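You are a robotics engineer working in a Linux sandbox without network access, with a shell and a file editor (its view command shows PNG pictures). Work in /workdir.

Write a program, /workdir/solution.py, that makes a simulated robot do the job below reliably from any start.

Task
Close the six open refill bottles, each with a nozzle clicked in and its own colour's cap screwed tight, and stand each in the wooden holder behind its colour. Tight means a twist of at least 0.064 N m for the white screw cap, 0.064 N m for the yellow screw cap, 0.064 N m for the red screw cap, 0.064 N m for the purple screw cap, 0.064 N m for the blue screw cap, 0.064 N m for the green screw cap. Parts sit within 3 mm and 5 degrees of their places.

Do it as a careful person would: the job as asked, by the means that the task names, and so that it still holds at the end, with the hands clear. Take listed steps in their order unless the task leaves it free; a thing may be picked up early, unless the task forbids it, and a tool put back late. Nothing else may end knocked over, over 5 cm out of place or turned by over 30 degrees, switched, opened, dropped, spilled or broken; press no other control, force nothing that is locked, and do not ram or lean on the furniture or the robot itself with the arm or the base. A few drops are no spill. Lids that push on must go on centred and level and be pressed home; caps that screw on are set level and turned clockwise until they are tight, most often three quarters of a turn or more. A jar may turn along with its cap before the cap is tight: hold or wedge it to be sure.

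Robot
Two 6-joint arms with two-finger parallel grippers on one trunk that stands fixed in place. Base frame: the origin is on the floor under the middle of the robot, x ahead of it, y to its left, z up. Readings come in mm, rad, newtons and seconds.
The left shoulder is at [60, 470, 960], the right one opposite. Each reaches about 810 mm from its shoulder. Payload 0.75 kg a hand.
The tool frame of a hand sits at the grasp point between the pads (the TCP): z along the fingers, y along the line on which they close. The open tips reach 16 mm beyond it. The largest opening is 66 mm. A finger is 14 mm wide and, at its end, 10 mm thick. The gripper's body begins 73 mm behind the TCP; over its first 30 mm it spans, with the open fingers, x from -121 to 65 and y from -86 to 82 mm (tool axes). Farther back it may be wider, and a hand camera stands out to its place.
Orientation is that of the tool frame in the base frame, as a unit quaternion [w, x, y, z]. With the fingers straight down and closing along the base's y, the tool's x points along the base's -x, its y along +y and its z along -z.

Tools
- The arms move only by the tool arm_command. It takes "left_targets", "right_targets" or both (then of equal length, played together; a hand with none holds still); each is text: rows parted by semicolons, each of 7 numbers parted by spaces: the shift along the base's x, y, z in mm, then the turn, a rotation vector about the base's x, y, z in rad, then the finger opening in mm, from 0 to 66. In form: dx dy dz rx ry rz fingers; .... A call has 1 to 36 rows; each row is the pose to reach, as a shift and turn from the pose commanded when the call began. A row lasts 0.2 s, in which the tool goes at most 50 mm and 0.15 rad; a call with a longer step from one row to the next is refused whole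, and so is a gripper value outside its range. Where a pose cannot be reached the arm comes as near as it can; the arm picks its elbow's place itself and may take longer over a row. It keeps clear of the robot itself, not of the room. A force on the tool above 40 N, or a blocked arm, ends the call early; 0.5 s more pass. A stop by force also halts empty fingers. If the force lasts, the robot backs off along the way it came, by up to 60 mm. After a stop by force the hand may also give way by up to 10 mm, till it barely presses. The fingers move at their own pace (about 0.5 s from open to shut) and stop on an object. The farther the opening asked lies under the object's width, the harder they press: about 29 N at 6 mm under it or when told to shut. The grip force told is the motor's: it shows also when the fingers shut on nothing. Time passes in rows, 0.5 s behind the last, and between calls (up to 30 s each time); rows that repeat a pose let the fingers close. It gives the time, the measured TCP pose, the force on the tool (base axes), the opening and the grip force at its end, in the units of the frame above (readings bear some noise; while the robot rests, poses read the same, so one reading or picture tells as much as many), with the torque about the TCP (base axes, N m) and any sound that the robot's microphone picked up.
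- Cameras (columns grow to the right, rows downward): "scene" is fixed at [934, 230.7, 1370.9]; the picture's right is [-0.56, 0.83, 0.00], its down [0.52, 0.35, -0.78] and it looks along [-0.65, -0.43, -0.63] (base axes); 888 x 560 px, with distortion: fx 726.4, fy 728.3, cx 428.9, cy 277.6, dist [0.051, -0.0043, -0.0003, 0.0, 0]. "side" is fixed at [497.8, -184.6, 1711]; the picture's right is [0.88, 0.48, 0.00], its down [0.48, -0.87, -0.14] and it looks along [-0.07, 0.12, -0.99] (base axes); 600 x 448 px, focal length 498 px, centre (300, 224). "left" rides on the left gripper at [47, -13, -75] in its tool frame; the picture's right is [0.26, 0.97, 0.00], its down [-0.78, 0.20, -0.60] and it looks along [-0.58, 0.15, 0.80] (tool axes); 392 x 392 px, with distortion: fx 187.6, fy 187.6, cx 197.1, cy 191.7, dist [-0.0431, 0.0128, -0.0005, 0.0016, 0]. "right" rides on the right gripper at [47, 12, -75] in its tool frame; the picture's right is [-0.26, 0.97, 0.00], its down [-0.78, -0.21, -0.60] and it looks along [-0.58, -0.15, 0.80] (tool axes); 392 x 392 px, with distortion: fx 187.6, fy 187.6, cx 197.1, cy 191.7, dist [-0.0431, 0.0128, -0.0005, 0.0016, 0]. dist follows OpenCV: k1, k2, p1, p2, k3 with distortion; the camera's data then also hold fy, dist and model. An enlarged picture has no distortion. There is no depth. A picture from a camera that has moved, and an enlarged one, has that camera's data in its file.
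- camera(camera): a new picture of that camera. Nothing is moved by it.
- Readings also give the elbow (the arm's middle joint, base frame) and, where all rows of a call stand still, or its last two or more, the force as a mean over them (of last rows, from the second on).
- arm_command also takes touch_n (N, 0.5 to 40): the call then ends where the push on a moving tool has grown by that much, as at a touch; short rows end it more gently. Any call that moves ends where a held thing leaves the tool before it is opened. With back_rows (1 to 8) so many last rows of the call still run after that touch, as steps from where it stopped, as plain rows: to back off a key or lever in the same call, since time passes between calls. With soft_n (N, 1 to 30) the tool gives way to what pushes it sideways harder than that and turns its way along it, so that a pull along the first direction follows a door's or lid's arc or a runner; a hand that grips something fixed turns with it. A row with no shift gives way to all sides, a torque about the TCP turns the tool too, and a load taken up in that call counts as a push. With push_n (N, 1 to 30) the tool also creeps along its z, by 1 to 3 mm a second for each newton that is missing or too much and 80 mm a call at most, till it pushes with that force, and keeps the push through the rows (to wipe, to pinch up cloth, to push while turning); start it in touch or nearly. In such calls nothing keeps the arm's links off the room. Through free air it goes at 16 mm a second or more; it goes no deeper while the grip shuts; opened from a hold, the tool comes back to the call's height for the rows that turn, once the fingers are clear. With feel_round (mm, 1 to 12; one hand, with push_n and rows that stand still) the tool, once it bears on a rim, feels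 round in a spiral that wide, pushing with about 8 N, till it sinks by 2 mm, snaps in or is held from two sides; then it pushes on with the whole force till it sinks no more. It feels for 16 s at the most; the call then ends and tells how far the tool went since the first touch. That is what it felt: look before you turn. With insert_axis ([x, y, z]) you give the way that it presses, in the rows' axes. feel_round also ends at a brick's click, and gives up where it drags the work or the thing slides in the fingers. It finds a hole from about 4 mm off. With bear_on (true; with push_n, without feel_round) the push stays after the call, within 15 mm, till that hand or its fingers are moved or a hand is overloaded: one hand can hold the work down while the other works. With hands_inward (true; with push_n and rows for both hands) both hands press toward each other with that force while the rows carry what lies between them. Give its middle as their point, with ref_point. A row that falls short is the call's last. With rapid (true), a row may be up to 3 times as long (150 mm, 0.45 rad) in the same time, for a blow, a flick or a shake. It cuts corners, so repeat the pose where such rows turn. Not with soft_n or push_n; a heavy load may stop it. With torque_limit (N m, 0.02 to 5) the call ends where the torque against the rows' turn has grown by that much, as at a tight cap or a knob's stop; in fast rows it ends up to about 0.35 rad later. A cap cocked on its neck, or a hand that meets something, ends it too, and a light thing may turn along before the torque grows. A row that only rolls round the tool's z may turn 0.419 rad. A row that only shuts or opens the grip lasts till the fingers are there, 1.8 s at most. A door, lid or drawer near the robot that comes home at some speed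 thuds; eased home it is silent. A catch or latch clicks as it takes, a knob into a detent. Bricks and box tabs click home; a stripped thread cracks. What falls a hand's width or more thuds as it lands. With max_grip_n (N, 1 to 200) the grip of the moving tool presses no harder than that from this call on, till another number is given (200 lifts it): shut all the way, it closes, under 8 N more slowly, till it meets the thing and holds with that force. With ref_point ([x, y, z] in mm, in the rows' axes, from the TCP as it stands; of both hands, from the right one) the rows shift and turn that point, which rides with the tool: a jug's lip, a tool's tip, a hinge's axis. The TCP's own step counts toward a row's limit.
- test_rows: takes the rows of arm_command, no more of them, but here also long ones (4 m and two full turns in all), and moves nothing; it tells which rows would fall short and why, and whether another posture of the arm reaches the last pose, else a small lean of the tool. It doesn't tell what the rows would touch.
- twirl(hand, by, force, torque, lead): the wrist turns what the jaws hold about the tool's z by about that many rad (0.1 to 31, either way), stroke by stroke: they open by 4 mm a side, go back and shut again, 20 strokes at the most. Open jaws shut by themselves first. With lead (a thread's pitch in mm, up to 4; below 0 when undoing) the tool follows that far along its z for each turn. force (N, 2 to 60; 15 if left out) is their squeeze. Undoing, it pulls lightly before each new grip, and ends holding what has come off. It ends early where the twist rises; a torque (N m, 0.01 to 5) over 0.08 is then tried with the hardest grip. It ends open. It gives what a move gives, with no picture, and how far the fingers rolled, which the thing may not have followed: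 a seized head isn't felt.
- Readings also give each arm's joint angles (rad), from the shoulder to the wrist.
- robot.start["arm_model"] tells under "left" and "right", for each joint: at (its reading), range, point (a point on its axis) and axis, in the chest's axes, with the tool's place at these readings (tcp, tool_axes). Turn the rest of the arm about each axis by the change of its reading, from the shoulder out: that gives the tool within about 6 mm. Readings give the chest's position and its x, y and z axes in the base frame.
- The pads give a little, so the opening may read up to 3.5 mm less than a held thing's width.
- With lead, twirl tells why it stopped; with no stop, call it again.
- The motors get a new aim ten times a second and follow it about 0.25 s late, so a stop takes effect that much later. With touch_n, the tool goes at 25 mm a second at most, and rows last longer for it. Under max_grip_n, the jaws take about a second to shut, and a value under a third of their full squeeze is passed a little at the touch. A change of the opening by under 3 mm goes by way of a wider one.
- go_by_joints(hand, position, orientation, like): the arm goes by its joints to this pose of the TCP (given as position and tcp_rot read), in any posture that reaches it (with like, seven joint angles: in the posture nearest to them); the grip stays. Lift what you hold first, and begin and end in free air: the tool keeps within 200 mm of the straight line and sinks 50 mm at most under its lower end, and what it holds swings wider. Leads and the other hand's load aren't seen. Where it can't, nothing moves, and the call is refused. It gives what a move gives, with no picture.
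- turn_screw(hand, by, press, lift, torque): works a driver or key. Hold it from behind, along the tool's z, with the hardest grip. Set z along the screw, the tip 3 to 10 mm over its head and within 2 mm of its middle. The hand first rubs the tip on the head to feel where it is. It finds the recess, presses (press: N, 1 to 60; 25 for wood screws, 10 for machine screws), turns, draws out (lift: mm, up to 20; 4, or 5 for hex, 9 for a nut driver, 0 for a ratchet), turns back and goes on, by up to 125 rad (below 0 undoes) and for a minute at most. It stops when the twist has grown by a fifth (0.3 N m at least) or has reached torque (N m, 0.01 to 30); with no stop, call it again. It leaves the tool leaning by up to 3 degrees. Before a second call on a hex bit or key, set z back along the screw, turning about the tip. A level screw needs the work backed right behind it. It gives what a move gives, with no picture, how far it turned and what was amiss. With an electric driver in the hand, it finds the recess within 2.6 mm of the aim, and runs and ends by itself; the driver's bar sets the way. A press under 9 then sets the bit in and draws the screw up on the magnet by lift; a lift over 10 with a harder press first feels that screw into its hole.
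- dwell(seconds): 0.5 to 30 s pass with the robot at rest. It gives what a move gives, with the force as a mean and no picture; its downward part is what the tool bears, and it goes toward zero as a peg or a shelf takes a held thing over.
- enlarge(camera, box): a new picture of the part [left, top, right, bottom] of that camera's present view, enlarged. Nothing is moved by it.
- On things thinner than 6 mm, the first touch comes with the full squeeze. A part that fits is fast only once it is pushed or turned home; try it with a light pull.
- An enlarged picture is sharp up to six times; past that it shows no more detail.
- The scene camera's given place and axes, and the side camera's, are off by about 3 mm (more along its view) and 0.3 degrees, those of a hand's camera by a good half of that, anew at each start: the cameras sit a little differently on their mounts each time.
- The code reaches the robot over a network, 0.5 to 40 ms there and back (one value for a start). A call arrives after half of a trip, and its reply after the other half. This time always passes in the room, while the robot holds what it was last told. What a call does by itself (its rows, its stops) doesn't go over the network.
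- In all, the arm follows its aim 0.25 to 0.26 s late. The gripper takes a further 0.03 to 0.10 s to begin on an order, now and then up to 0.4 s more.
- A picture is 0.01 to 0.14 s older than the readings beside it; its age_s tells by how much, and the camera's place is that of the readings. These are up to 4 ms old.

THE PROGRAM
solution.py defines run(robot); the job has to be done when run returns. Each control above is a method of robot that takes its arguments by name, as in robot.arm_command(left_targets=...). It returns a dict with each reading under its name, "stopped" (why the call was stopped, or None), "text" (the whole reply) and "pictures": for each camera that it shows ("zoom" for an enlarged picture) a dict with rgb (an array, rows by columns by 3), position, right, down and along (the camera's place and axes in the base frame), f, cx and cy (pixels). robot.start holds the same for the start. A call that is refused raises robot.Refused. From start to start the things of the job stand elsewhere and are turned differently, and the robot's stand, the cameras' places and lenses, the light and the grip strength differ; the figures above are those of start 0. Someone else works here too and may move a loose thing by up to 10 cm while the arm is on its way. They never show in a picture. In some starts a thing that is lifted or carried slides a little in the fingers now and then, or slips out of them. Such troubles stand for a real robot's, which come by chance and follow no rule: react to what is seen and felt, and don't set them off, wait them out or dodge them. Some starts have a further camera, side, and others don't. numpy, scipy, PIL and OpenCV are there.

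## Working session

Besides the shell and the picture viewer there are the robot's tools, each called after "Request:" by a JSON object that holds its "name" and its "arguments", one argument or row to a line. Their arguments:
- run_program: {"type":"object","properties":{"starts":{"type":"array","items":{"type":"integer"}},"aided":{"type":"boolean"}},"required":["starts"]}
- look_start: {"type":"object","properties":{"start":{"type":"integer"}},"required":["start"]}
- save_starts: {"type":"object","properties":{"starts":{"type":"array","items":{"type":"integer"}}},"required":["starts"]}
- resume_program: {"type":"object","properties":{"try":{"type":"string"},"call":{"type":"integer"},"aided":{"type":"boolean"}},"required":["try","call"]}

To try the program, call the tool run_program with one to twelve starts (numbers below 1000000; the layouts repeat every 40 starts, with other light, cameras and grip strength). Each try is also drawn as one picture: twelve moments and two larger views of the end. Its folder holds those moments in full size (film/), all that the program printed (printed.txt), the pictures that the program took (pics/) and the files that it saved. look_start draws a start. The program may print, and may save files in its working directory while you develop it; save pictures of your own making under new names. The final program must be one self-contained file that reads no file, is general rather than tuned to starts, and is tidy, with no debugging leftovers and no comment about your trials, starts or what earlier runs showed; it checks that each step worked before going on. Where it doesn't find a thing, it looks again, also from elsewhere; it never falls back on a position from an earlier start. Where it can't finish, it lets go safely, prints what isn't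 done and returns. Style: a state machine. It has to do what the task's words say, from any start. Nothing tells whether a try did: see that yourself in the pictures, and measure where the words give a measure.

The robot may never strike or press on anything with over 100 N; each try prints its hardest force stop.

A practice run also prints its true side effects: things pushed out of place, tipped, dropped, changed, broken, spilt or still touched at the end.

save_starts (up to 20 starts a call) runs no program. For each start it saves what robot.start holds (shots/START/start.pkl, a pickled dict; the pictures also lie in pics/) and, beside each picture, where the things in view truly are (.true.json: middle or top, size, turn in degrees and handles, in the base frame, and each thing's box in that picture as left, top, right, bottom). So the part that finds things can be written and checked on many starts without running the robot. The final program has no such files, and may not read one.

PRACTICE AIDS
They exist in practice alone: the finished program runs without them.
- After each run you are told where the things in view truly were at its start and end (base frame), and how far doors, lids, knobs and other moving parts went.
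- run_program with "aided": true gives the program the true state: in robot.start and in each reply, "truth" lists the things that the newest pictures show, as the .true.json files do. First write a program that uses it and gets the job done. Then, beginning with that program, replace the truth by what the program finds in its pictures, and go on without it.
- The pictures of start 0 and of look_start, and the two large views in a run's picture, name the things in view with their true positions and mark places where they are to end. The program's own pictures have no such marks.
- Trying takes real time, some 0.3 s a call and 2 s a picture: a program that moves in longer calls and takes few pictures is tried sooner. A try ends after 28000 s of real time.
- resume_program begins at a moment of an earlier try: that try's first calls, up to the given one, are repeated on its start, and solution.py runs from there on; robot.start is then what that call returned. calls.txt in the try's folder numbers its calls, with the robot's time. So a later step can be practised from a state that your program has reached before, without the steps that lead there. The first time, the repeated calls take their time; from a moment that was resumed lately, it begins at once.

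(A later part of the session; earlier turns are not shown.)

```bash
cd /workdir; cat src/p8_hands.py
```

```text
# ---------------------------------------------------------------------------
# Handling: the moves of which the job is made, and the looks that guide them.
# ---------------------------------------------------------------------------

PARKING = np.array([230.0, 0.0, 50.0])
CREEP = spread([0.3, 0.05, 0.3], [0.002, 0.005, 0.002])
MOST_DABS = 20
CLICK_FORCES = (5, 8, 11, 14, 17, 20, 23)
STARTING_FORCE, TIGHTENING_FORCE = 14.0, 28.0
SCREW_STEP = 0.53
TIGHT_TWIST = 0.09


class Hands:
    def __init__(self, world, planner):
        self.world, self.planner = world, planner

    def lowest(self, arm, pose):
        """The height of the lowest point of a hand and its load, at a tool pose."""
        heights = [place(pose, points)[:, 2].min() for points in hand_corners(arm.opening)]
        for thing in self.world.riders(arm):
            centres, radii = thing.shape.balls()
            heights.append((place(compose(pose, thing.local()), centres)[:, 2] - radii).min())
        return min(heights)

    def above(self, arm, pose):
        return shifted(pose, Z * max(0, self.planner.level() - self.lowest(arm, pose)))

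    def guard(self, arm, done):
        """Make sure that a move ran to its end, and that the load is still there."""
        reason = arm.stopped or "it fell short"
        for thing in self.world.riders(arm):
            if not done:
                arm.grip(0)
            if arm.width < 1.5:
                self.forget(thing)
                arm.grip(GRIPS[thing.shape].opening)
                raise Trouble(f"the {thing} slipped out of the fingers")
        if not done:
            raise Trouble(f"the {arm.side} arm was stopped: {reason}")

    def forget(self, thing):
        """A thing has left the hand, and may be anywhere below it."""
        thing.hand_over(None, np.zeros(6))
        thing.placed = thing.seen = False

    def swung_up(self, arm, joints):
        """These joint readings, with the shoulder raised till hand and load are clear of everything."""
        joints, level = joints.copy(), self.planner.level()
        while self.lowest(arm, arm.pose(joints)) < level - 3 and joints[1] > JOINT_LOW[1]:
            joints[1] -= 0.01
        return joints

    def rise(self, arm):
        """Go straight up; at the end of its reach, the arm swings up instead."""
        pose = self.above(arm, arm.pose())
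        if pose[0][2] > arm.pose()[0][2] + 4:
            try:
                path = arm.line(pose)
            except Trouble:
                path = [self.swung_up(arm, arm.joints)]
            self.guard(arm, arm.follow(path))

    def cross(self, arm, pose, opening=None):
        """Go over everything to above a pose, the straight way and without tipping the load."""
        self.rise(arm)
        start, end = arm.pose(), self.above(arm, pose)
        way, path = arm.solve(end) - arm.joints, []
        if np.isnan(way).any():
            raise Trouble(f"the {arm.side} arm cannot reach that far")
        for part in np.linspace(0, 1, int(max(abs(way).max() / 0.24, norm(end[0] - start[0]) / 36)) + 2)[1:]:
            joints = arm.joints + way * part
            axes = arm.pose(joints)[1]
            for thing in self.world.riders(arm):
                axis = thing.local()[1][:, 2]
                axes = swing(axes @ axis, unit((start[1] * (1 - part) + end[1] * part) @ axis)) @ axes
            straight = arm.solve(self.above(arm, (start[0] + (end[0] - start[0]) * part, axes)))
            path.append(self.swung_up(arm, straight if abs(straight - joints).max() < 0.7 else joints))
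        self.guard(arm, arm.follow(path, opening))

    def park(self, arm):
        if norm(arm.pose()[0] - SHOULDER[arm.side] - PARKING) > 60 and not self.world.riders(arm):
            self.cross(arm, (SHOULDER[arm.side] + PARKING, DOWN))

    def travel(self, arm, pose, opening=None):
        for other in self.world.arms.values():
            if other is not arm:
                self.park(other)
        self.cross(arm, pose, opening)

    def outlook(self, arm, point, swivel):
        """Bring a hand's camera to look down on a point of the bench; tells whether it can."""
        way = (point - SHOULDER[arm.side]) * [1, 1, 0]
        axes = turn(Z * (np.arctan2(way[1], way[0]) + swivel)) @ DOWN
        way += axes[:, 0] * 120
        spot = SHOULDER[arm.side] + unit(way) * np.clip(norm(way), 240, 480)
        for bottle in self.world.riders(arm, "bottle"):
            axes = swing(axes @ bottle.local()[1][:, 2], Z) @ axes
        pose = np.r_[np.clip(spot[:2], [240, -470], [560, 470]), TABLE + 220], axes
        if np.isnan(arm.solve(pose, 0.1)).any():
            return False
        self.travel(arm, pose)
        return True

    def overlook(self, arm, things):
        """Before going down, check that nothing round the things has been moved."""
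        world, missing = self.world, self.world.missing()
        world.study(world.picture(arm.side))
        world.study_closely(["scene"], things, 110)
        if any(thing.misses for thing in world.placed() if thing not in missing):
            world.study(world.picture(arm.side, things[0].middle(), 110))
        for thing in world.missing():
            if thing not in missing:
                raise Trouble(f"the {thing} is no longer where it was")

    def peer(self, arm, things, others=()):
        """A close look, that has to show the things."""
        radius = 18 + min(max(thing.shape.extent for thing in things), 45)
        shown = self.world.study_closely([arm.side, *others], things, radius)
        if not shown.issuperset(things):
            for thing in things:
                thing.loosen(thing.play() * (thing not in shown))
            shown |= self.world.study_closely([arm.side, *self.world.fixed], things, radius + 15)
        for thing in things:
            if thing not in shown:
                thing.miss()
                raise Trouble(f"the {thing} does not show where it should be")

    def home_in(self, arm, pose, tolerance):
        self.guard(arm, arm.settle(pose, tolerance))

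    def take(self, thing, station, grip=None):
        """Come down on a thing and shut the fingers on it."""
        arm, grip = station.arm, grip or GRIPS[thing.whole()]

        def frame():
            return thing.pose() if thing.lies() else (thing.pose()[0], np.eye(3))

        def aim(height):
            return shifted(compose(frame(), offset), Z * height)

        offset = compose(invert(frame()), station.pose)
        self.travel(arm, station.pose, grip.opening)
        self.overlook(arm, [thing])
        self.guard(arm, arm.glide(aim(24)))
        self.peer(arm, [thing])
        self.home_in(arm, aim(0), 2.0)
        self.peer(arm, [thing])
        self.home_in(arm, aim(0), 0.9)
        if not arm.near(aim(0), 3.0):
            raise Trouble(f"the fingers do not get down beside the {thing}")
        before = thing.pose()
        arm.grip(0)
        if not 0.6 * grip.width < arm.width < grip.width + 4:
            arm.grip(grip.opening)
            thing.loosen(thing.play())
            raise Trouble(f"the fingers did not close properly on the {thing}")
        point, axes = compose(invert(arm.pose()), before)
        thing.shape, thing.shaky = thing.whole(), thing.lies()
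        thing.restart((point * [1, 0, 1], swing(axes[:, 2], unit(axes[:, 2] * [1, 0, 1])) @ axes),
                      spread([0.9, 0.3, 0.9], 0.012), arm)
        for other in self.world.riders(None, "nozzle") * (thing.kind == "nozzle"):
            other.loosen(0.4 * other.play())

    def aim(self, thing, goal, height, tool=None):
        """The tool's pose that has a held thing this high over its goal, turned like a given pose or its own."""
        if goal.laid:
            return shifted(goal.laid, Z * height)
        (point, held), (_, axes) = thing.local(), tool or thing.parent.pose()
        upright = swing(axes @ held[:, 2], Z) @ axes
        return goal.origin() - upright @ point + Z * height, upright

    def height(self, thing, goal):
        return thing.parent.pose()[0][2] - self.aim(thing, goal, 0)[0][2]

    def put(self, thing, goal):
        """Carry a held thing to its goal, set it in or down, and let go."""
        arm, fitting = thing.parent, goal.fitting
        if norm(thing.pose()[0] - goal.origin()) > fitting.marks[-1] + 1.5 or not goal.carrier:
            self.bring(arm, thing, goal)
            self.lower(arm, thing, goal)
        elif fitting is IN_MOUTH:
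            self.click(arm, thing, goal)
        if not goal.carrier and self.sink(arm, thing, goal, -4.0, 0):
            self.planner.rule_out(goal.origin())
            raise Blocked(f"there is no bench under the {thing}")
        self.unload(arm, thing, goal.origin())
        arm.grip(GRIPS[thing.shape].opening)
        self.leave(thing, goal)
        if thing.clicked:
            self.world.plug(goal.carrier)
        self.guard(arm, arm.glide(shifted(arm.pose(), Z * 25)))
        self.peer(arm, [goal.carrier if thing.clicked else thing], ["scene"])

    def put_aside(self, thing):
        """Set a held thing down on the nearest free place, by feel alone."""
        arm = thing.parent
        goals = (Spot(spot) for spot in self.planner.nearest_spots(thing))
        goal = next((goal for goal in goals if np.isfinite(self.planner.put_costs(thing, goal).min())), None)
        if not goal:
            raise Trouble(f"there is no room to set the {thing} down")
        self.travel(arm, self.planner.put_pose(thing, goal))
        self.home_in(arm, self.aim(thing, goal, 30), 3.0)
        self.let_go(thing)

    def let_go(self, thing):
        """Lower a held thing till it rests on something, and open the fingers."""
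        arm, goal = thing.parent, Spot(np.r_[thing.pose()[0][:2], TABLE])
        for mark in np.arange(self.height(thing, goal) - 4, -9, -4):
            if not self.sink(arm, thing, goal, mark, 0):
                break
        self.unload(arm, thing, goal.origin())
        arm.grip(GRIPS[thing.shape].opening)
        self.leave(thing, goal)
        thing.seen = False
        self.rise(arm)

    def bring(self, arm, thing, goal):
        """Bring a held thing to just over its goal."""
        self.rise(arm)
        thing.loosen(CREEP)
        self.world.study_closely([arm.side], [thing], 45)
        for _ in range(3):
            pose = self.aim(thing, goal, 0, goal.laid or self.planner.put_pose(thing, goal))
            self.travel(arm, pose)
            thing.loosen(CREEP)
            self.overlook(arm, [thing, *goal.partners])
            if norm(gap(self.aim(thing, goal, 0, pose), pose) / spread(25, 0.1)) < 1:
                break
        if self.height(thing, goal) > goal.fitting.clear:
            self.home_in(arm, self.aim(thing, goal, goal.fitting.clear), 2.0)
        self.peer(arm, [thing, *goal.partners], self.world.fixed)
        self.home_in(arm, self.aim(thing, goal, goal.fitting.close), 1.4)

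    def sink(self, arm, thing, goal, mark, offset):
        """Aim a held thing a little under a height; the soft joints keep it from pressing hard on a rim."""
        self.guard(arm, arm.glide(shifted(self.aim(thing, goal, mark - 3.5), offset), pace=4.0))
        return self.height(thing, goal) < mark

    def lower(self, arm, thing, goal):
        """Let a held thing down into its goal; while it lands on a rim, lift it and try beside.

        A nozzle that has wedged feels like one on the rim, so it is pressed either way.
        """
        for attempt in range(MOST_DABS):
            offset = turn(Z * 2.4 * attempt) @ X * 0.05 * attempt
            if goal.carrier and attempt % 4 == 0:
                goal.carrier.loosen(0.15 * goal.carrier.play() * (attempt > 0))
                self.peer(arm, [thing, *goal.partners], ["scene"])
            if goal.carrier:
                self.home_in(arm, shifted(self.aim(thing, goal, goal.fitting.close), offset), 0.9)
            entered = all(self.sink(arm, thing, goal, mark, offset) for mark in goal.fitting.marks)
            if self.click(arm, thing, goal) if goal.fitting is IN_MOUTH else entered:
                return
            self.guard(arm, arm.glide(self.aim(thing, goal, goal.fitting.close), pace=6.0, pressed=True))
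        raise Trouble(f"the {thing} does not go in")

    def bear(self, arm, thing, point, sink, force=None, roll=0.0, gain=0.6):
        """One small step with a held thing: down, back over a point, and to upright."""
        at, axes = thing.pose()
        tilt = np.cross(axes[:, 2], Z) * 0.3
        shift = (point - at) * [gain, gain, 0] - Z * sink + np.cross(tilt, arm.pose()[0] - at)
        self.guard(arm, arm.push(np.r_[shift, tilt], arm.force[2] if force is None else force, roll))

    def click(self, arm, nozzle, goal):
        """Press a nozzle ever harder into its bottle; tells whether it went down."""
        for force in CLICK_FORCES:
            self.bear(arm, nozzle, goal.origin(), 0, force)
            if arm.snapped:
                self.bear(arm, nozzle, goal.origin(), 0, 9)
                nozzle.clicked = self.height(nozzle, goal) < 2.5
                break
            if self.height(nozzle, goal) < -6:
                break
        self.unload(arm, nozzle, goal.origin())
        return nozzle.clicked or self.height(nozzle, goal) < 3

    def unload(self, arm, thing, point):
        """Take the push off a held thing, so that the hand stays put when it lets go."""
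        for _ in range(3):
            if arm.force[2] > 4:
                self.bear(arm, thing, point, 0, force=0)

    def leave(self, thing, goal):
        """Note where a thing is that has just been let go."""
        (point, axes), carrier = thing.pose(), goal.carrier
        if goal.laid:
            pose = shifted(thing.shape.lying(np.arctan2(axes[1, 2], axes[0, 2])), thing.middle() * [1, 1, 0])
            thing.turn_up(pose, spread([4, 4, 1], [0.04, 0.04, 0.15]))
        elif not carrier:
            thing.restart((np.r_[point[:2], TABLE], np.eye(3)), spread([2, 2, 0.1], 0))
        else:
            height = np.clip(place(invert(carrier.pose()), point)[2] - goal.point[2], -6, 6)
            play = 1.5 if goal.fitting is IN_HOLE else 0.3
            thing.restart((goal.point + Z * height, np.eye(3)), spread([play, play, 1.5], [0.025, 0.025, 0]), carrier)
            carrier.loosen(carrier.play() * (0.5 if goal.partners else 0.1))

    def stroke(self, bottle, cap):
        """Turn a cap clockwise by its knob as far as the wrist goes; tells whether it has become tight.

        Once the cap is nearly down, the fingertips bear on its shoulder so hard that the bench holds the bottle.
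        """
        station = self.planner.screw_station(bottle, cap)
        arm, height, twists, force = station.arm, max(CAP_SEAT, cap.local()[0][2]), [], 0
        goal = Socket(bottle, Z * height, ON_NECK)
        self.take(cap, station, KNOB)
        try:
            while arm.joints[5] + SCREW_STEP < JOINT_HIGH[5] - 0.15 and not tight(twists):
                seated = height < CAP_SEAT + 0.8
                wanted = TIGHTENING_FORCE if seated else STARTING_FORCE
                for _ in range(2 * (wanted > force + 3)):
                    self.bear(arm, cap, goal.origin(), 0, wanted)
                force = wanted
                self.bear(arm, cap, goal.origin(), 0, force, roll=SCREW_STEP)
                height = max(CAP_SEAT, height - PITCH * SCREW_STEP / (2 * np.pi))
                twists += [arm.moment[2]] * bool(seated)
            self.unload(arm, cap, goal.origin())
        finally:
            arm.grip(KNOB.opening)
            cap.restart((Z * height, np.eye(3)), ON_THREAD, bottle)
            bottle.loosen(bottle.play())
        self.guard(arm, arm.glide(shifted(arm.pose(), Z * 20)))
        self.peer(arm, [cap, bottle], ["scene"])
        return tight(twists) and cap.local()[0][2] < CAP_SEAT + 2.2


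def tight(twists):
    return len(twists) >= 5 and np.mean(twists[-5:]) > TIGHT_TWIST
```

```bash
cd /workdir; cat src/p9_job.py; cat dev/hz.py dev/ed.py dev/build.py
```

```text
# ---------------------------------------------------------------------------
# The job, as a state machine: each state does its part and returns the next.
# ---------------------------------------------------------------------------

PATIENCE = 7
MOST_CARRIES = 6
MOST_STROKES = 7
TILES = corners(np.arange(270, 760, 120), np.arange(-420, 450, 140), (TABLE + 25,))
STAGES = {"nozzle": "has no nozzle clicked in", "cap": "has no cap on", "screw": "is not screwed tight",
          "shelve": "is not in the holder"}


class Job:
    """A step is a colour with the stage that its bottle has come to."""

    def __init__(self, robot):
        self.robot, self.world = robot, World(robot)
        self.planner = Planner(self.world)
        self.hands = Hands(self.world, self.planner)
        self.labels, self.holes, self.workplaces = np.zeros((6, 4)), {}, {}
        self.step = self.carry = None
        self.failures, self.efforts = collections.Counter(), collections.Counter()
        self.blocked, self.lost, self.tightened = set(), set(), set()
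        self.inspected = False
        self.state = self.find_holder

    def advance(self):
        try:
            self.state = self.state()
        except (Trouble, self.robot.Refused) as trouble:
            print(f"Trouble: {trouble}.")
            if isinstance(trouble, Blocked):
                self.blocked.add(self.step)
            if self.world.held() or not isinstance(trouble, Blocked):
                self.failures[self.step] += 1
            hopeless = self.failures[self.step] > PATIENCE + 3 or self.failures.total() > 10 * PATIENCE
            self.state = self.give_up if hopeless else self.recover

    def stage(self, colour):
        """What a colour's bottle needs next."""
        bottle = self.world.bottles[colour]
        if colour in self.tightened:
            return None if bottle.seen and bottle.parent is self.world.holder else "shelve"
        if bottle.shape is CLOSED_BOTTLE or self.world.riders(bottle, "cap"):
            return "screw"
        return "cap" if bottle.shape is PLUGGED_BOTTLE else "nozzle"

    def sought(self):
        return [thing for thing in self.world.missing() if thing not in self.lost]

    def scan(self, view, centre, lying=False):
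        """Study a view, and seek what is missing round a point in it."""
        world = self.world
        world.study(view)
        parts = [thing for thing in self.sought() if thing is not world.holder]
        if parts and find_parts(world, view, parts, norm(BENCH - centre[:2]) < 150, lying):
            world.study(view)
        shown, bare = bareness(world, view)
        self.planner.shown += shown
        self.planner.bare += bare
        if world.holder.seen and not self.holes:
            self.labels += label_samples(world, view)

    def nearest_arm(self, point):
        held = self.world.held()
        return held[0].parent if held else self.world.arms[min(SIDES, key=lambda side: norm(point - SHOULDER[side]))]

    def park(self):
        for arm in self.world.arms.values():
            self.hands.park(arm)

    def undertake(self, carry):
        """Settle on a carry, unless the step has had too many."""
        if np.isinf(carry.cost) or self.efforts[self.step] >= MOST_CARRIES + self.failures[self.step]:
            raise Blocked(f"there is no way to carry the {carry.thing} to its place")
        self.efforts[self.step] += 1
        self.carry, self.inspected = carry, False
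        return self.take

    def undertake_aside(self, thing):
        """Settle on a carry that stands a thing on the bench near by."""
        spots = self.planner.nearest_spots(thing)
        if not spots:
            raise Blocked(f"there is no room for the {thing}")
        return self.undertake(min((self.planner.route(thing, Spot(spot)) for spot in spots[:12:4]),
                                  key=lambda carry: carry.cost))

    def check_place(self, bottle):
        """A bottle that does not stand upright on its hole's floor does not count as shelved."""
        hole = self.holes[bottle.colour]
        if bottle.parent is hole.carrier and (norm(bottle.pose()[0] - hole.origin()) > 4 or bottle.lean() > 0.08):
            bottle.hand_over(None, np.zeros(6))
            raise Trouble(f"the {bottle} does not stand properly in the holder")

    # The states ---------------------------------------------------------------

    def find_holder(self):
        world, hands = self.world, self.hands
        self.park()
        views = itertools.chain((world.picture(name) for name in world.fixed),
                                (world.picture(self.nearest_arm(tile).side) for tile in TILES[14:21]
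                                 if hands.outlook(self.nearest_arm(tile), tile, 0)))
        for view in views:
            score, pose = find_holder(world, view)
            if score > 0.55:
                world.holder.turn_up(pose, spread([8, 8, 0.1], [0, 0, 0.03]))
                if world.holder in world.study(view):
                    return self.choose if self.holes else self.survey
        print("The holder was not found.")
        return self.give_up

    def survey(self):
        """Look over the bench round the holder, and learn the errors of both arms on the way."""
        world, holder = self.world, self.world.holder
        front, along = place(holder.pose(), np.array([-70.0, -40.0, 25.0])), holder.pose()[1][:, 1]
        for centre in (front + along * run for run in (0, -170, 170)):
            for name in world.fixed:
                self.scan(world.picture(name, centre, 130), centre)
        for arm, inward in zip(world.arms.values(), (1, -1)):
            for run, swivel in ((60, 0), (150, 1.0), (0, -1.0)):
                centre = front + along * run * inward
                if self.hands.outlook(arm, centre, swivel * inward):
                    world.study(world.picture(arm.side))
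                    self.scan(world.picture(arm.side, centre, 130), centre)
        holes = {colour: Socket(holder, HOLDER.holes[index] * [1, 1, 0] + Z * HOLDER.floor, IN_HOLE)
                 for colour, index in label_order(self.labels).items()}
        reach = {colour: min(norm(holes[colour].origin() - point) for point in SHOULDER.values()) for colour in holes}
        self.holes = {colour: holes[colour] for colour in sorted(holes, key=reach.get, reverse=True)}
        self.planner.take_stock()
        return self.choose

    def search(self):
        """Seek what is missing: first where it was last, then ever farther off and from the hands."""
        world, hands = self.world, self.hands
        if world.holder in self.sought():
            return self.find_holder
        first = self.sought()[0]
        kin = [first] if first.witnesses else [thing for thing in world.placed() if thing.kind == first.kind]
        focus = np.r_[np.mean([thing.middle()[:2] for thing in kin or [world.holder]], 0), TABLE + 25]
        tiles = [focus, *sorted(TILES, key=lambda tile: norm(tile - focus))]
        self.park()
        for by_hand, centres in ((False, tiles[:1]), (True, tiles[:1]), (False, tiles[1:]), (True, tiles[1:22])):
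            for index, centre in enumerate(centres):
                arm = self.nearest_arm(centre)
                if by_hand and not hands.outlook(arm, centre, 0.8 * (index % 3 - 1) * (index > 0)):
                    continue
                for name in [arm.side] if by_hand else world.fixed:
                    self.scan(world.picture(name, centre, 130), centre, lying=True)
                    if first.seen:
                        world.study_closely(world.fixed, [first], 50)
                    first.seen &= bool(first.witnesses)
                    if first.seen:
                        self.planner.take_stock()
                        return self.choose
        print(f"The {first} was not found.")
        self.lost.add(first)
        self.hands.forget(first)
        return self.choose

    def choose(self):
        world = self.world
        if self.sought():
            return self.search
        if world.held():
            return self.deliver
        steps = [(colour, self.stage(colour)) for colour in self.holes if world.bottles[colour].seen]
        steps = [step for step in steps if step[1] and self.failures[step] < PATIENCE]
        if steps and self.blocked.issuperset(steps) and self.planner.gap > -FINGER_GAP:
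            return self.dare
        steps = [step for step in steps if step not in self.blocked]
        if not steps:
            return self.finish if self.inspected else self.inspect
        self.step = min(steps, key=lambda step: step[1] != "nozzle")
        return {"nozzle": self.plan_nozzle, "cap": self.plan_cap,
                "screw": self.plan_screwing, "shelve": self.plan_shelving}[self.step[1]]

    def dare(self):
        """Things stand too close for every step that is left, so the fingers may brush past them for once."""
        self.planner.gap -= FINGER_GAP
        self.blocked.clear()
        return self.choose

    def plan_nozzle(self):
        world, planner = self.world, self.planner
        bottle = world.bottles[self.step[0]]
        if bottle.lies():
            return self.undertake_aside(bottle)
        goal = Socket(bottle, Z * NOZZLE_SEAT, IN_MOUTH)
        nozzles = world.riders(bottle) or [thing for thing in world.riders(None, "nozzle") if thing.seen]
        if not nozzles:
            raise Blocked(f"there is no nozzle for the {bottle}")
        best = min((planner.direct(nozzle, goal) for nozzle in nozzles),
                   key=lambda carry: (carry.cost, carry.station.cost))
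        return self.undertake(best if best.cost < 6 * CARRY_COST else planner.route(best.thing, goal))

    def plan_cap(self):
        colour, planner = self.step[0], self.planner
        bottle, cap = self.world.bottles[colour], self.world.caps[colour]
        if not cap.seen:
            raise Blocked(f"the {cap} is missing")
        if bottle.lies() or norm(self.workplaces.get(colour, 0) - bottle.pose()[0]) > 8:
            spot = planner.workplace(bottle, self.holes[colour], cap)
            self.workplaces[colour] = bottle.pose()[0] if spot is None else spot
            if spot is not None:
                return self.undertake(planner.route(bottle, Spot(spot)))
        return self.undertake(planner.route(cap, Socket(bottle, Z * CAP_REST, ON_NECK)))

    def plan_screwing(self):
        """A bottle whose cap cannot be turned where it stands is moved; a cap that is loose comes off first."""
        colour, world, planner = self.step[0], self.world, self.planner
        bottle, cap = world.bottles[colour], world.caps[colour]
        if not bottle.lies() and np.isfinite(planner.screw_costs(bottle.pose()[0], [bottle, cap]).min()):
            return self.screw
        if bottle.shape is not CLOSED_BOTTLE:
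            if not bottle.lies() and cap.local()[0][2] > CAP_REST - 1:
                self.workplaces.pop(colour, None)
                return self.undertake_aside(cap)
            world.join(bottle)
        return self.undertake(planner.route(bottle, Spot(planner.workplace(bottle, self.holes[colour]))))

    def plan_shelving(self):
        return self.undertake(self.planner.route(self.world.bottles[self.step[0]], self.holes[self.step[0]]))

    def take(self):
        self.hands.take(self.carry.thing, self.carry.station)
        return self.deliver

    def deliver(self):
        thing, goal = self.carry.thing, self.carry.goal
        self.hands.put(thing, goal)
        self.planner.gap = FINGER_GAP
        self.blocked.clear()
        if goal.fitting is IN_MOUTH and thing in self.world.things:
            if thing.local()[0][2] > NOZZLE_SEAT + 0.7:
                raise Trouble(f"the nozzle in the {goal.carrier} has not clicked in")
            self.world.plug(goal.carrier)
        elif goal.fitting is IN_HOLE:
            self.check_place(thing)
        return self.choose

    def screw(self):
        bottle, cap = self.world.bottles[self.step[0]], self.world.caps[self.step[0]]
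        self.efforts[self.step, "strokes"] += 1
        if self.efforts[self.step, "strokes"] > MOST_STROKES + self.failures[self.step]:
            raise Blocked(f"the {cap} does not get tight")
        if bottle.shape is CLOSED_BOTTLE:
            self.world.part(bottle)
        if self.hands.stroke(bottle, cap):
            self.world.join(bottle)
            self.tightened.add(bottle.colour)
        return self.choose

    def recover(self):
        """Get the hands up and clear after a trouble; a load that keeps failing is set down, to be taken anew."""
        for arm in self.world.arms.values():
            self.hands.rise(arm)
        if self.world.held() and (self.step in self.blocked or self.failures[self.step] >= 3):
            return self.put_aside
        return self.choose if self.holes else self.find_holder

    def put_aside(self):
        for thing in self.world.held():
            self.hands.put_aside(thing)
        self.blocked.discard(self.step)
        return self.choose

    def inspect(self):
        """A last look at the holder, from the fixed cameras and from a hand; what was lost is sought again."""
        world, holder = self.world, self.world.holder
        self.inspected = True
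        self.lost.clear()
        self.park()
        for centre in (place(holder.pose(), np.array([0.0, run, 50.0])) for run in (-70, 70)):
            for name in world.fixed:
                world.study(world.picture(name, centre, 110))
        arm = self.nearest_arm(holder.middle())
        if self.hands.outlook(arm, holder.middle(), 0):
            world.study(world.picture(arm.side))
        for bottle in world.riders(holder):
            self.check_place(bottle)
        return self.choose

    def give_up(self):
        """Let go of a load on the bench, or failing that as low as the arm will go."""
        for thing in self.world.held():
            for attempt in (self.hands.put_aside, self.hands.let_go):
                with contextlib.suppress(Trouble, self.robot.Refused):
                    if thing.held():
                        attempt(thing)
        return self.finish

    def finish(self):
        with contextlib.suppress(Trouble, self.robot.Refused):
            self.park()
        for colour, bottle in self.world.bottles.items():
            if self.stage(colour):
                print(f"Not done: the {bottle} {STAGES[self.stage(colour)]}.")
        return None


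def run(robot):
    job = Job(robot)
    while job.state:
        job.advance()
"""development harness: logs, checkpoints, replay"""
import sys,pickle,time,json,os,gzip,glob,traceback,copyreg
sys.path.insert(0,'/workdir/dev')
import sol
from sol import *
np.set_printoptions(precision=2,suppress=True,linewidth=220)
class Rec:
    def __init__(s,robot):
        s._r=robot; s.start=robot.start; s.Refused=robot.Refused; s.n=0; s.last=robot.start; s.f=open('log.pk','wb'); s.truth={}; s.note(robot.start)
    def note(s,r):
        if 'truth' in r: s.tr=r['truth']
    def __getattr__(s,n):
        f=getattr(s._r,n)
        def g(**kw):
            s.n+=1
            try: r=f(**kw)
            except s.Refused as e:
                pickle.dump((s.n,n,kw,str(e)),s.f); s.f.flush(); T('REFUSED',e); raise
            q=dict(r)
            if 'pictures' in q: q['pictures']={k:{a:b for a,b in p.items() if a!='rgb'} for k,p in q['pictures'].items()}
            pickle.dump((s.n,n,kw,q),s.f); s.f.flush(); s.note(r)
            if 'clock' in r:
                s.last=r; x=extra(r)
                if x or r.get('stopped'): T('   !',s.n,r.get('stopped'),x)
            return r
        return g
def extra(r): return [l for l in r['text'].split('\n') if l.strip() and not l.startswith(('left_','right_','clock','chest')) and 'allow' not in l and not l.startswith('truth')][:3]
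def calls(run):
    out={}
    with open(rundir(run)+'/log.pk','rb') as f:
        while True:
            try: c=pickle.load(f)
            except Exception: return out
            out[c[0]]=c
def rundir(run): return glob.glob('/workdir/runs/%03d_start%s'%(int(str(run).split('_')[0]),(str(run).split('_')+['*'])[1]))[0]
_FILES={}
def picfile(run,n):
    if run not in _FILES:
        fs=sorted((f for f in glob.glob(rundir(run)+'/pics/*.png') if int(os.path.basename(f).split('_')[0])),key=lambda f:int(os.path.basename(f).split('_')[0]))
        ns=[k for k,c in calls(run).items() if c[1] in('camera','enlarge') and not isinstance(c[3],str)]
        _FILES[run]=dict(zip(ns[::-1],fs[::-1]))
    return _FILES[run][n]
def picture(run,c):
    r=dict(c[3]); r['pictures']={k:dict(p,rgb=cv2.imread(picfile(run,c[0]))[...,::-1].copy()) for k,p in r['pictures'].items()}
    return r
class Done(BaseException): pass
class Replay:
    class Refused(Exception): pass
    def __init__(s,run,stop=1e9): s.run=run; s.c=calls(run); s.n=0; s.stop=stop; s.last={'clock':0}; s.tr=[]
    def __getattr__(s,n):
        def g(**kw):
            if n=='dwell' and s.c.get(s.n+1,[0,0])[1]!='dwell':
                return next(s.c[k][3] for k in range(s.n,0,-1) if 'left_position' in s.c[k][3])
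            s.n+=1
            if s.n>s.stop or s.n not in s.c: raise Done()
            c=s.c[s.n]
            if c[1]!=n: print('DIVERGED at',s.n,n,'logged',c[1]); raise Done()
            if isinstance(c[3],str): raise s.Refused(c[3])
            r=picture(s.run,c) if c[3].get('pictures') else c[3]
            if 'truth' in r: s.tr=r['truth']
            if 'clock' in r: s.last=r
            return r
        return g
def _bare(d): v=View.__new__(View); v.__dict__.update(d); return v
class _P(pickle.Pickler):
    def persistent_id(s,o):
        if isinstance(o,(Rec,Replay)): return 'robot'
        if isinstance(o,(Lathe,Rack,Fitting)):
            for k,v in vars(sol).items():
                if v is o: return k
    def reducer_override(s,o):
        if isinstance(o,View): return _bare,({k:v for k,v in vars(o).items() if k not in('rgb','smooth','layers')},)
        return NotImplemented
class _U(pickle.Unpickler):
    def persistent_load(s,i): return s.robot if i=='robot' else getattr(sol,i)
def save(job,robot):
    os.makedirs('ck',exist_ok=True); p='ck/%04d.gz'%robot.n
    if not os.path.exists(p):
        with gzip.open(p,'wb',1) as f: _P(f).dump(job)
def load(run,n,robot):
    u=_U(gzip.open(rundir(run)+'/ck/%04d.gz'%n)); u.robot=robot; robot.n=n; job=u.load()
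    for t in [*job.world.things,*job.world.caps.values()]:
        for k in ('shaky','clicked'): vars(t).setdefault(k,False)
    vars(job.planner).setdefault('gap',2.5)
    for a in job.world.arms.values(): vars(a).setdefault('reached',a.joints); vars(a).setdefault('fresh',True)
    return job
def cks(run): return sorted(int(os.path.basename(p)[:4]) for p in glob.glob(rundir(run)+'/ck/*.gz'))
OUT=[None]
def T(*a):
    if OUT[0]: print(*a,file=OUT[0],flush=True)
def tag(t): return (t.colour[0]+t.kind[0].upper()) if t.kind in('bottle','cap') else t.kind[0].upper()
def true_of(robot,t):
    """true centre minus believed centre, true tilt, true yaw"""
    c=[x for x in getattr(robot,'tr',[]) if t.kind in x['name'].split()[-1] and (t.kind in('nozzle','holder') or x['name'].startswith(t.colour))]
    if not c: return None
    mid=place(t.pose(),Z*{'bottle':35,'cap':20.1,'nozzle':15.3,'holder':12}[t.kind])
    x=min(c,key=lambda x:norm(np.array(x['centre'])-mid)); return np.array(x['centre'])-mid,x['tilt'],x['yaw']
def err(robot,t):
    e=true_of(robot,t) if 'tr' in vars(robot) else None
    return '' if e is None or (t.kind=='nozzle' and norm(e[0])>25) else '%s:[%.1f %.1f %.1f]t%d/%.0f'%(tag(t),*e[0],e[1],np.degrees(t.lean()))
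HOOK=[None]
def wrap(cls,name,before=None,after=None):
    f=getattr(cls,name)
    def g(s,*a,**k):
        if before: before(s,*a,**k)
        r=f(s,*a,**k)
        if after: after(s,r,*a,**k)
        return r
    g.__name__=name; setattr(cls,name,g)
def _obs(W,fits,view,things=None):
    cam=[k for k,c in W.cameras.items() if c is view.camera][0]
    T('    pic',W.robot.n,cam,'f%.0f'%view.focal[0],' '.join('%s%d%s'%(tag(t.thing),round(f*100),'' if t.share>.6 else '~') for t,f in fits.items()))
    if HOOK[0]: HOOK[0](W,view,fits)
wrap(World,'observe',after=_obs)
wrap(Hands,'peer',after=lambda s,r,arm,things,*a:T('   peer',*[err(s.world.robot,t) for t in things],*(['local',t.local()[0],np.degrees(t.local()[1][:2,2])] if (t:=things[0]).parent else [])))
def _bear(s,r,arm,thing,point,sink,force=None,roll=0,**k): T('   bear',s.world.robot.n,'F',force,'off',thing.pose()[0]-point,'lean %.1f'%np.degrees(thing.lean()),'f',arm.force,'mz',arm.moment[2],'w',arm.width,'q5 %.2f'%arm.joints[5])
wrap(Hands,'bear',after=_bear)
def _settle(s,r,pose,tol,**k): g=gap(s.pose(),pose); T('   settle',s.robot.n,g[:3],np.degrees(g[3:]),'fz',s.force[2])
wrap(Arm,'settle',after=_settle)
wrap(Arm,'grip',after=lambda s,r,o,**k:T('   grip',s.robot.n,o,'w',s.width,s.squeeze))
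wrap(Hands,'sink',after=lambda s,r,arm,thing,goal,mark,off:T('   sink',s.world.robot.n,mark,r,thing.pose()[0]-goal.origin(),'f',arm.force))
def _stroke(s,r,b,c):
    R=s.world.robot; a,k=(true_of(R,t) if 'tr' in vars(R) else None for t in(b,c))
    T('  stroke',r,'h %.2f'%c.local()[0][2],'rel yaw',(k[2]-a[2])%360 if a and k else None,'mz',np.array(MZ)); MZ.clear()
MZ=[]
wrap(Hands,'bear',after=lambda s,r,arm,thing,point,sink,force=None,roll=0:MZ.append(arm.moment[2]) if roll else None)
wrap(Hands,'stroke',after=_stroke)
def _take(s,thing,st,*a): T('  take',thing,st.arm.side,'at',thing.pose()[0].round(),'tilt %.0f'%np.degrees(np.arccos(min(1,-st.pose[1][2,2]))),'q',st.arm.solve(st.pose),'cost %.1f'%st.cost)
wrap(Hands,'take',before=_take)
wrap(Hands,'put',before=lambda s,thing,goal:T('  put',thing,'to',goal.carrier,goal.origin().round()))
def report(job):
    R=job.robot; T('  world',' '.join((err(R,t) or tag(t))+('' if t.seen else '?')+'w%d'%len(t.witnesses) for t in job.world.things))
    for a in job.world.arms.values(): T('  arm',a.side,a.belief.mean[a.errors][:6]*1000,a.belief.mean[a.errors][6:9],'mount',a.belief.mean[a.camera.part][:3])
def drive(job,robot,until=None,ck=True):
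    t0=time.time(); real=sol.__dict__.get('print',print)
    def both(*a): T('PRINT',*a); (print(robot.n,*a) if ck else None)
    sol.print=both
    try:
        while job.state:
            name=job.state.__name__
            if ck: save(job,robot)
            if until and until(job): break
            if name!='choose': T('== %d %s %s t=%.0f real=%.0f cpu=%.0f'%(robot.n,name,job.step,robot.last['clock'],time.time()-t0,time.process_time()))
            job.advance()
            if name in('survey','search'): report(job)
    except Done: pass
    except Exception: T(traceback.format_exc()); raise
    T('END',robot.n,'real=%.0f cpu=%.0f'%(time.time()-t0,time.process_time()))
def make(resume=None,until=None,prep=None,blind=False):
    def run(robot):
        robot=Rec(robot); OUT[0]=open('trace.txt','w')
        if blind and not resume and int(robot.start['left_position'][0])%2:
            robot.start=dict(robot.start,pictures={k:v for k,v in robot.start['pictures'].items() if k!='side'})
        T('CAMS',list(robot.start.get('pictures',())))
        job=load(*resume,robot) if resume else Job(robot)
        if resume: job.state=getattr(job,job.state.__name__)
        if prep: prep(job)
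        drive(job,robot,until)
    return run
def draw(W,view,s=2,fits=None):
    im=cv2.resize(view.rgb[...,::-1],None,fx=s,fy=s,interpolation=cv2.INTER_CUBIC)
    for t in (fits or {t:None for t in W.traces(view,W.placed())}):
        for u in t.pixels(): cv2.circle(im,tuple(np.round(((u+0.5)*s-0.5)*8).astype(int).tolist()),6,(255,0,255),-1,cv2.LINE_AA,3)
        if fits: cv2.putText(im,'%s%.0f'%(tag(t.thing),fits[t]*100),tuple((t.pixels().mean(0)*s).astype(int).tolist()),0,0.45,(0,255,255),1)
    cv2.putText(im,str(W.robot.n),(4,16),0,0.6,(0,0,255),2)
    return im
def tile(ims,cols,out,scale=1):
    h=max(i.shape[0] for i in ims);w=max(i.shape[1] for i in ims);rows=(len(ims)+cols-1)//cols
    S=np.zeros((rows*h,cols*w,3),np.uint8)
    for k,i in enumerate(ims): S[k//cols*h:k//cols*h+i.shape[0],k%cols*w:k%cols*w+i.shape[1]]=i
    if scale!=1: S=cv2.resize(S,None,fx=scale,fy=scale,interpolation=cv2.INTER_AREA)
    cv2.imwrite(out,S,[cv2.IMWRITE_JPEG_QUALITY,90])
def replay(run,pics,verbose=False,height=560,cols=3):
    """draws the fits in the given pictures, replaying from the checkpoint before each"""
    ims=[]; OUT[0]=sys.stdout if verbose else None
    def hook(W,view,fits):
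        if W.robot.n in want: shots[W.robot.n]=draw(W,view,height/view.size[1],fits)
    HOOK[0]=hook; groups={}; shots={}
    for p in pics: groups.setdefault(max(c for c in cks(run) if c<p),[]).append(p)
    for c,want in groups.items():
        R=Replay(run,max(want)); job=load(run,c,R); drive(job,R,ck=False)
    ims=[shots[k][:,max(0,(shots[k].shape[1]-height)//2):][:,:height] if len(shots)>2 else shots[k] for k in sorted(shots)]
    if ims: tile(ims,min(cols,len(ims)),'/workdir/view/a.jpg')
    return job
if __name__=='__main__':
    replay(sys.argv[1],[int(a) for a in sys.argv[2:] if a.isdigit()],'-v' in sys.argv,900 if '-b' in sys.argv else 520)
import glob
def sub(old,new,count=1):
    hits=[f for f in sorted(glob.glob('/workdir/src/p*.py')) if old in open(f).read()]
    assert len(hits)==1,(hits,old)
    s=open(hits[0]).read(); assert count==0 or s.count(old)==count,(s.count(old),old); open(hits[0],'w').write(s.replace(old,new))
def between(a,b,new):
    hits=[f for f in sorted(glob.glob('/workdir/src/p*.py')) if a in open(f).read()]
    assert len(hits)==1,(hits,a)
    s=open(hits[0]).read(); i=s.index(a); j=s.index(b,i+1) if b else len(s); open(hits[0],'w').write(s[:i]+new+s[j:])
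def build(): exec(open('/workdir/dev/build.py').read())
import glob
s=''.join(open(f).read() for f in sorted(glob.glob('/workdir/src/p*.py')))
open('/workdir/dev/sol.py','w').write(s.rstrip('\n')+'\n')
```

```bash
cd /workdir; cat dev/seg.py; python3 dev/seg.py 036_61 1320 1400 pic | cut -c1-220 | head -70; ls runs | tail -20
```

```text
import sys,re,glob
d=glob.glob('/workdir/runs/%03d_start%s'%(int(sys.argv[1].split('_')[0]),sys.argv[1].split('_')[1]))[0]
a,b=int(sys.argv[2]),int(sys.argv[3]); n=0; skip=sys.argv[4].split(',') if len(sys.argv)>4 else []
for l in open(d+'/trace.txt'):
    m=re.match(r'\s*(?:==|pic|settle|grip|sink|bear|!) (\d+)',l)
    if m: n=int(m[1])
    if a<=n<=b and l.split()[0] not in skip: print(l.rstrip()[:180])
   settle 1320 [-0.6  -0.28  0.18] [-0.18  0.21 -0.01] fz -1.0
   grip 1321 0 w 24.0 33.5
== 1321 deliver ('blue', 'shelve') t=1406 real=3102 cpu=263
  put blue bottle to holder [ 634. -175.  756.]
   settle 1330 [-0.28 -1.07  0.78] [ 0.03 -0.05  0.06] fz -1.7
   peer bB:[0.8 6.0 -0.6]t0/0 local [32.53  0.75 69.85] [-23.27  -0.56]
   settle 1333 [-0.34  0.21 -1.5 ] [ 0.09 -0.2  -0.22] fz 0.4
   peer bB:[0.8 5.8 -0.8]t0/0 local [32.53  0.73 69.88] [-23.28  -0.54]
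   settle 1335 [-0.27  0.25 -1.46] [ 0.07 -0.21  0.  ] fz 0.4
   sink 1336 15.0 True [-1.45 -0.67  7.97] f [-3.4 -2.1  1.3]
   sink 1337 2.5 True [ 0.41 -0.08  2.07] f [0.5 0.6 0.9]
   grip 1338 44.0 w 44.2 0.0
   peer bB:[0.1 5.1 -0.2]t0/1 local [  6.4  -67.58   6.44] [0.4  0.38]
== 1341 plan_cap ('green', 'cap') t=1424 real=3147 cpu=267
== 1341 take ('green', 'cap') t=1424 real=3156 cpu=272
  take green bottle right at [555. -67. 750.] tilt 24 q [ 0.65  0.93  0.92  0.18  0.9  -0.53] cost 0.5
   peer gB:[-0.5 4.8 0.1]t0/0
   settle 1351 [0.18 0.09 1.09] [-0.07  0.06  0.28] fz -2.4
   peer gB:[-0.5 4.8 0.2]t0/0
   settle 1352 [0.36 0.19 1.43] [-0.07  0.03  0.28] fz -2.4
   grip 1353 0 w 14.2 33.2
== 1353 deliver ('green', 'cap') t=1438 real=3175 cpu=273
  put green bottle to None [ 474. -224.  750.]
   ! 1354 stopped in row 5 (right hand): the held thing left the tool; the commanded pose is now the measured one ['stopped in row 5 (right hand): the held thing left the tool; the
   grip 1355 0 w 0.0 25.6
   grip 1356 34.0 w 33.8 0.0
PRINT Trouble: the green bottle slipped out of the fingers.
== 1356 recover ('green', 'cap') t=1441 real=3181 cpu=273
== 1356 search ('green', 'cap') t=1441 real=3181 cpu=273
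031_start65
031_start72
031_start76
032_start45
033_start45
034_start72
035_start72
036_start45
036_start48
036_start49
036_start50
036_start51
036_start52
036_start53
036_start56
036_start57
036_start58
036_start61
036_start72
037_start52
```

```bash
cd /workdir; python3 dev/seg.py 036_50 975 1060 | cut -c1-220 | head -90; ls runs/036_start50 runs/036_start61
```

```text
    pic 975 right f340 H100~ rB79~ gB70~ bB76 pB58
    pic 975 scene f3558 H89~ rB76~ gB79~ bB83 pB84 wB99~
   peer bB:[0.9 -2.2 -1.0]t0/0 local [-14.8    0.02  73.03] [15.51 -0.18]
   settle 976 [0.99 0.04 1.69] [-0.06 -0.29  0.4 ] fz 0.0
    pic 978 right f340 H99~ rB72~ gB65~ bB74 pB57
    pic 978 scene f3556 H90~ rB77~ gB80~ bB79 pB85 wB100~
   peer bB:[1.0 -1.6 -0.3]t0/0 local [-14.77   0.01  73.05] [15.48 -0.16]
   settle 980 [-0.03  0.54 -0.09] [ 0.19  0.07 -0.12] fz -1.9
   sink 981 15.0 True [-0.53 -0.47  9.45] f [-2.1 -0.6  0. ]
   sink 982 2.5 True [0.99 0.04 2.08] f [-0.3  0.3  0. ]
   grip 983 44.0 w 44.3 0.0
    pic 986 right f418 H87~ bB66 pB49 wB81~
    pic 986 scene f3651 H95~ rB78 gB75~ bB75 pB85 wB100~
   peer bB:[0.4 -2.4 0.1]t0/1 local [  6.9  -67.34   5.92] [-0.27 -0.68]
== 986 plan_cap ('white', 'cap') t=1176 real=2595 cpu=208
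== 986 take ('white', 'cap') t=1176 real=2601 cpu=213
  take white cap right at [367.  10. 750.] tilt 8 q [ 1.05  0.9   1.12 -0.12  0.99 -2.21] cost 0.1
    pic 990 right f188 gB59~ gC66 wC73
    pic 992 scene f2228 H91~ rB81 yB40~ gB76 pB88~ wB89~ gC71 wC79
    pic 994 right f498 wC79
   peer wC:[0.5 -2.1 -0.4]t0/0
   settle 995 [-1.44  0.54  0.  ] [ 0.05 -0.1   0.25] fz 1.6
    pic 996 right f394 wC85
   peer wC:[0.5 -2.1 -0.4]t0/0
   settle 1000 [0.15 0.06 0.06] [-0.23  0.03  0.24] fz -2.3
   grip 1001 0 w 24.5 20.1
== 1001 deliver ('white', 'cap') t=1200 real=2630 cpu=214
  put white cap to white bottle [ 457. -142.  812.]
    pic 1003 right f370 wC0
   ! 1004 stopped in row 2 (right hand): the held thing left the tool; the commanded pose is now the measured one ['heard: thud', 'stopped in row 2 (right hand): the held thing lef
   grip 1005 0 w 0.0 14.7
   grip 1006 44.0 w 43.9 0.0
PRINT Trouble: the white cap slipped out of the fingers.
== 1006 recover ('white', 'cap') t=1204 real=2637 cpu=215
== 1006 search ('white', 'cap') t=1204 real=2637 cpu=215
    pic 1008 scene f1877 H87~ rB83 yB59~ gB70 bB80~ pB76 wB82 gC80
    pic 1010 side f2211 H72~ yB26~ gB57 gC77
    pic 1010 side f2211 H72~ yB26~ gB57 gC77
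    pic 1012 left f463 H78~ rB58~ gB88 pB36~ wB70 gC71
    pic 1014 scene f1867 H90~ rB80 yB79 gB73 bB75 pB78 wB81 gC77
    pic 1016 side f2206 H81~ rB65~ yB85 gB70 wB56 gC81
    pic 1018 scene f1965 gB73 gC78
    pic 1020 side f2252
    pic 1022 scene f1759 H90~ rB92~ yB81 gB74
    pic 1024 side f2224 gB58~
    pic 1026 scene f1773 H89 rB79 yB84 gB73 bB76 pB78 wB86~ gC51~
    pic 1028 side f2159 H80 rB65 yB81 gB76 bB46 pB71 wB64 gC77
    pic 1030 scene f1979 H79~ gB73 bB75 pB73~ wB81 gC77
    pic 1032 side f2172 H82~ gB78 bB46 pB68 wB67 gC75
    pic 1034 scene f1862
    pic 1036 side f2260
    pic 1038 scene f2078 wB79 gC77
    pic 1040 side f2224 gB52~ gC78
    pic 1042 scene f1658 H93 rB80 yB77 gB74 bB69 pB80 wB83~ gC35~
    pic 1044 side f2171 H79~ rB61 yB80 pB71
    pic 1046 scene f1887 H83~ rB79 yB78~ gB74 bB70 pB79 wB79 gC78
    pic 1048 side f2134 H77 rB66 yB71~ gB78 bB48 pB82 wB61 gC76
    pic 1050 scene f1682 H88 rB84 yB77 gB72 bB73 pB76 wB85~
    pic 1052 side f2105 H74 rB58 yB78 bB49 pB64
    pic 1052 side f2105 H74 rB59 yB78 bB52 pB62 wC37
    pic 1052 side f2105 H74 rB59 yB78 bB52 pB62 wC37
    pic 1054 side f3676 wC16
    pic 1054 side f3676 wC16
    pic 1056 scene f1660
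    pic 1058 side f2238
    pic 1060 scene f1755
runs/036_start50:
calls.txt
ck
film.png
log.pk
printed.txt
solution.py
trace.txt

runs/036_start61:
calls.txt
ck
film.png
log.pk
printed.txt
solution.py
trace.txt
```

```bash
cd /workdir; python3 dev/seg.py 036_50 1060 1500 | grep -v "pic.*f[0-9]* *$" | cut -c1-200 | grep -n "wC\|==\|PRINT\|world" | head -50; cat runs/036_start50/printed.txt | head -30; cat runs/036_start61/printed.txt | head
```

```text
4:    pic 1070 side f2134 H75~ rB58~ yB79 wC38
5:    pic 1070 side f2134 H75~ rB58~ yB79 wC38
6:    pic 1070 side f2134 H75~ rB58~ yB79 wC37
7:    pic 1070 side f2134 H75~ rB58~ yB79 wC37
8:    pic 1072 side f3676 wC15
9:    pic 1072 side f3676 wC15
13:    pic 1084 side f2198 wC31~
14:    pic 1084 side f2198 wC31~
15:    pic 1086 side f3676 wC15
16:    pic 1086 side f3676 wC15
20:    pic 1094 side f2159 wC22
21:    pic 1094 side f2159 wC22
24:    pic 1098 side f2073 H78~ rB42~ bB56~ pB67 wC36
25:    pic 1098 side f2073 H78~ rB42~ bB56~ pB67 wC36
26:    pic 1100 side f3676 wC15
27:    pic 1100 side f3676 wC15
31:    pic 1108 side f2089 wC46
32:    pic 1110 side f3676 wC16
33:    pic 1110 side f3676 wC16
35:    pic 1112 scene f1700 H86 rB85 yB73 gB73 bB75 pB77 wB85~ wC59
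36:    pic 1114 scene f4562 wC47
37:  world H:[0.5 -2.2 0.1]t0/0w8 rB:[0.6 -2.2 -0.5]t0/1w12 yB:[-0.2 -1.6 -1.1]t0/0w9 gB:[0.3 -2.4 0.1]t0/0w11 bB:[0.5 -2.4 -0.1]t0/1w11 pB:[0.3 -2.5 -1.2]t0/1w11 wB:[0.8 -2.1 0.0]t0/
40:== 1114 plan_cap ('white', 'cap') t=1456 real=3187 cpu=401
41:PRINT Trouble: there is no way to carry the white cap to its place.
42:== 1114 recover ('white', 'cap') t=1456 real=3188 cpu=402
43:== 1114 plan_cap ('green', 'cap') t=1456 real=3188 cpu=402
44:== 1114 take ('green', 'cap') t=1456 real=3201 cpu=410
55:== 1126 deliver ('green', 'cap') t=1482 real=3230 cpu=411
78:== 1153 plan_cap ('white', 'cap') t=1512 real=3294 cpu=415
79:PRINT Trouble: there is no way to carry the white cap to its place.
80:== 1153 recover ('white', 'cap') t=1512 real=3294 cpu=415
81:== 1154 plan_screwing ('green', 'screw') t=1514 real=3296 cpu=415
82:== 1154 screw ('green', 'screw') t=1514 real=3296 cpu=415
111:== 1182 plan_screwing ('green', 'screw') t=1550 real=3360 cpu=418
112:== 1182 screw ('green', 'screw') t=1550 real=3360 cpu=418
144:== 1212 plan_screwing ('green', 'screw') t=1591 real=3429 cpu=424
145:== 1212 screw ('green', 'screw') t=1591 real=3430 cpu=424
174:== 1244 plan_shelving ('green', 'shelve') t=1632 real=3517 cpu=428
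175:== 1244 take ('green', 'shelve') t=1632 real=3517 cpu=428
186:== 1259 deliver ('green', 'shelve') t=1646 real=3535 cpu=430
189:    pic 1263 right f188 H79~ gB79 bB47 pB59 wB77 wC0~
213:== 1297 plan_cap ('white', 'cap') t=1683 real=3599 cpu=436
214:PRINT Trouble: there is no way to carry the white cap to its place.
215:== 1297 recover ('white', 'cap') t=1683 real=3599 cpu=436
216:== 1298 dare ('white', 'cap') t=1686 real=3601 cpu=436
217:== 1298 plan_cap ('white', 'cap') t=1686 real=3601 cpu=436
218:PRINT Trouble: there is no way to carry the white cap to its place.
219:== 1298 recover ('white', 'cap') t=1686 real=3601 cpu=437
220:== 1298 dare ('white', 'cap') t=1686 real=3601 cpu=437
221:== 1298 plan_cap ('white', 'cap') t=1686 real=3601 cpu=437
246 Trouble: the nozzle does not show where it should be.
1006 Trouble: the white cap slipped out of the fingers.
1114 Trouble: there is no way to carry the white cap to its place.
1153 Trouble: there is no way to carry the white cap to its place.
1297 Trouble: there is no way to carry the white cap to its place.
1298 Trouble: there is no way to carry the white cap to its place.
1298 Trouble: there is no way to carry the white cap to its place.
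1309 Not done: the white bottle has no cap on.
279 Trouble: the nozzle does not show where it should be.
1356 Trouble: the green bottle slipped out of the fingers.
1580 The green bottle was not found.
1817 The green bottle was not found.
1818 Not done: the green bottle has no cap on.
```

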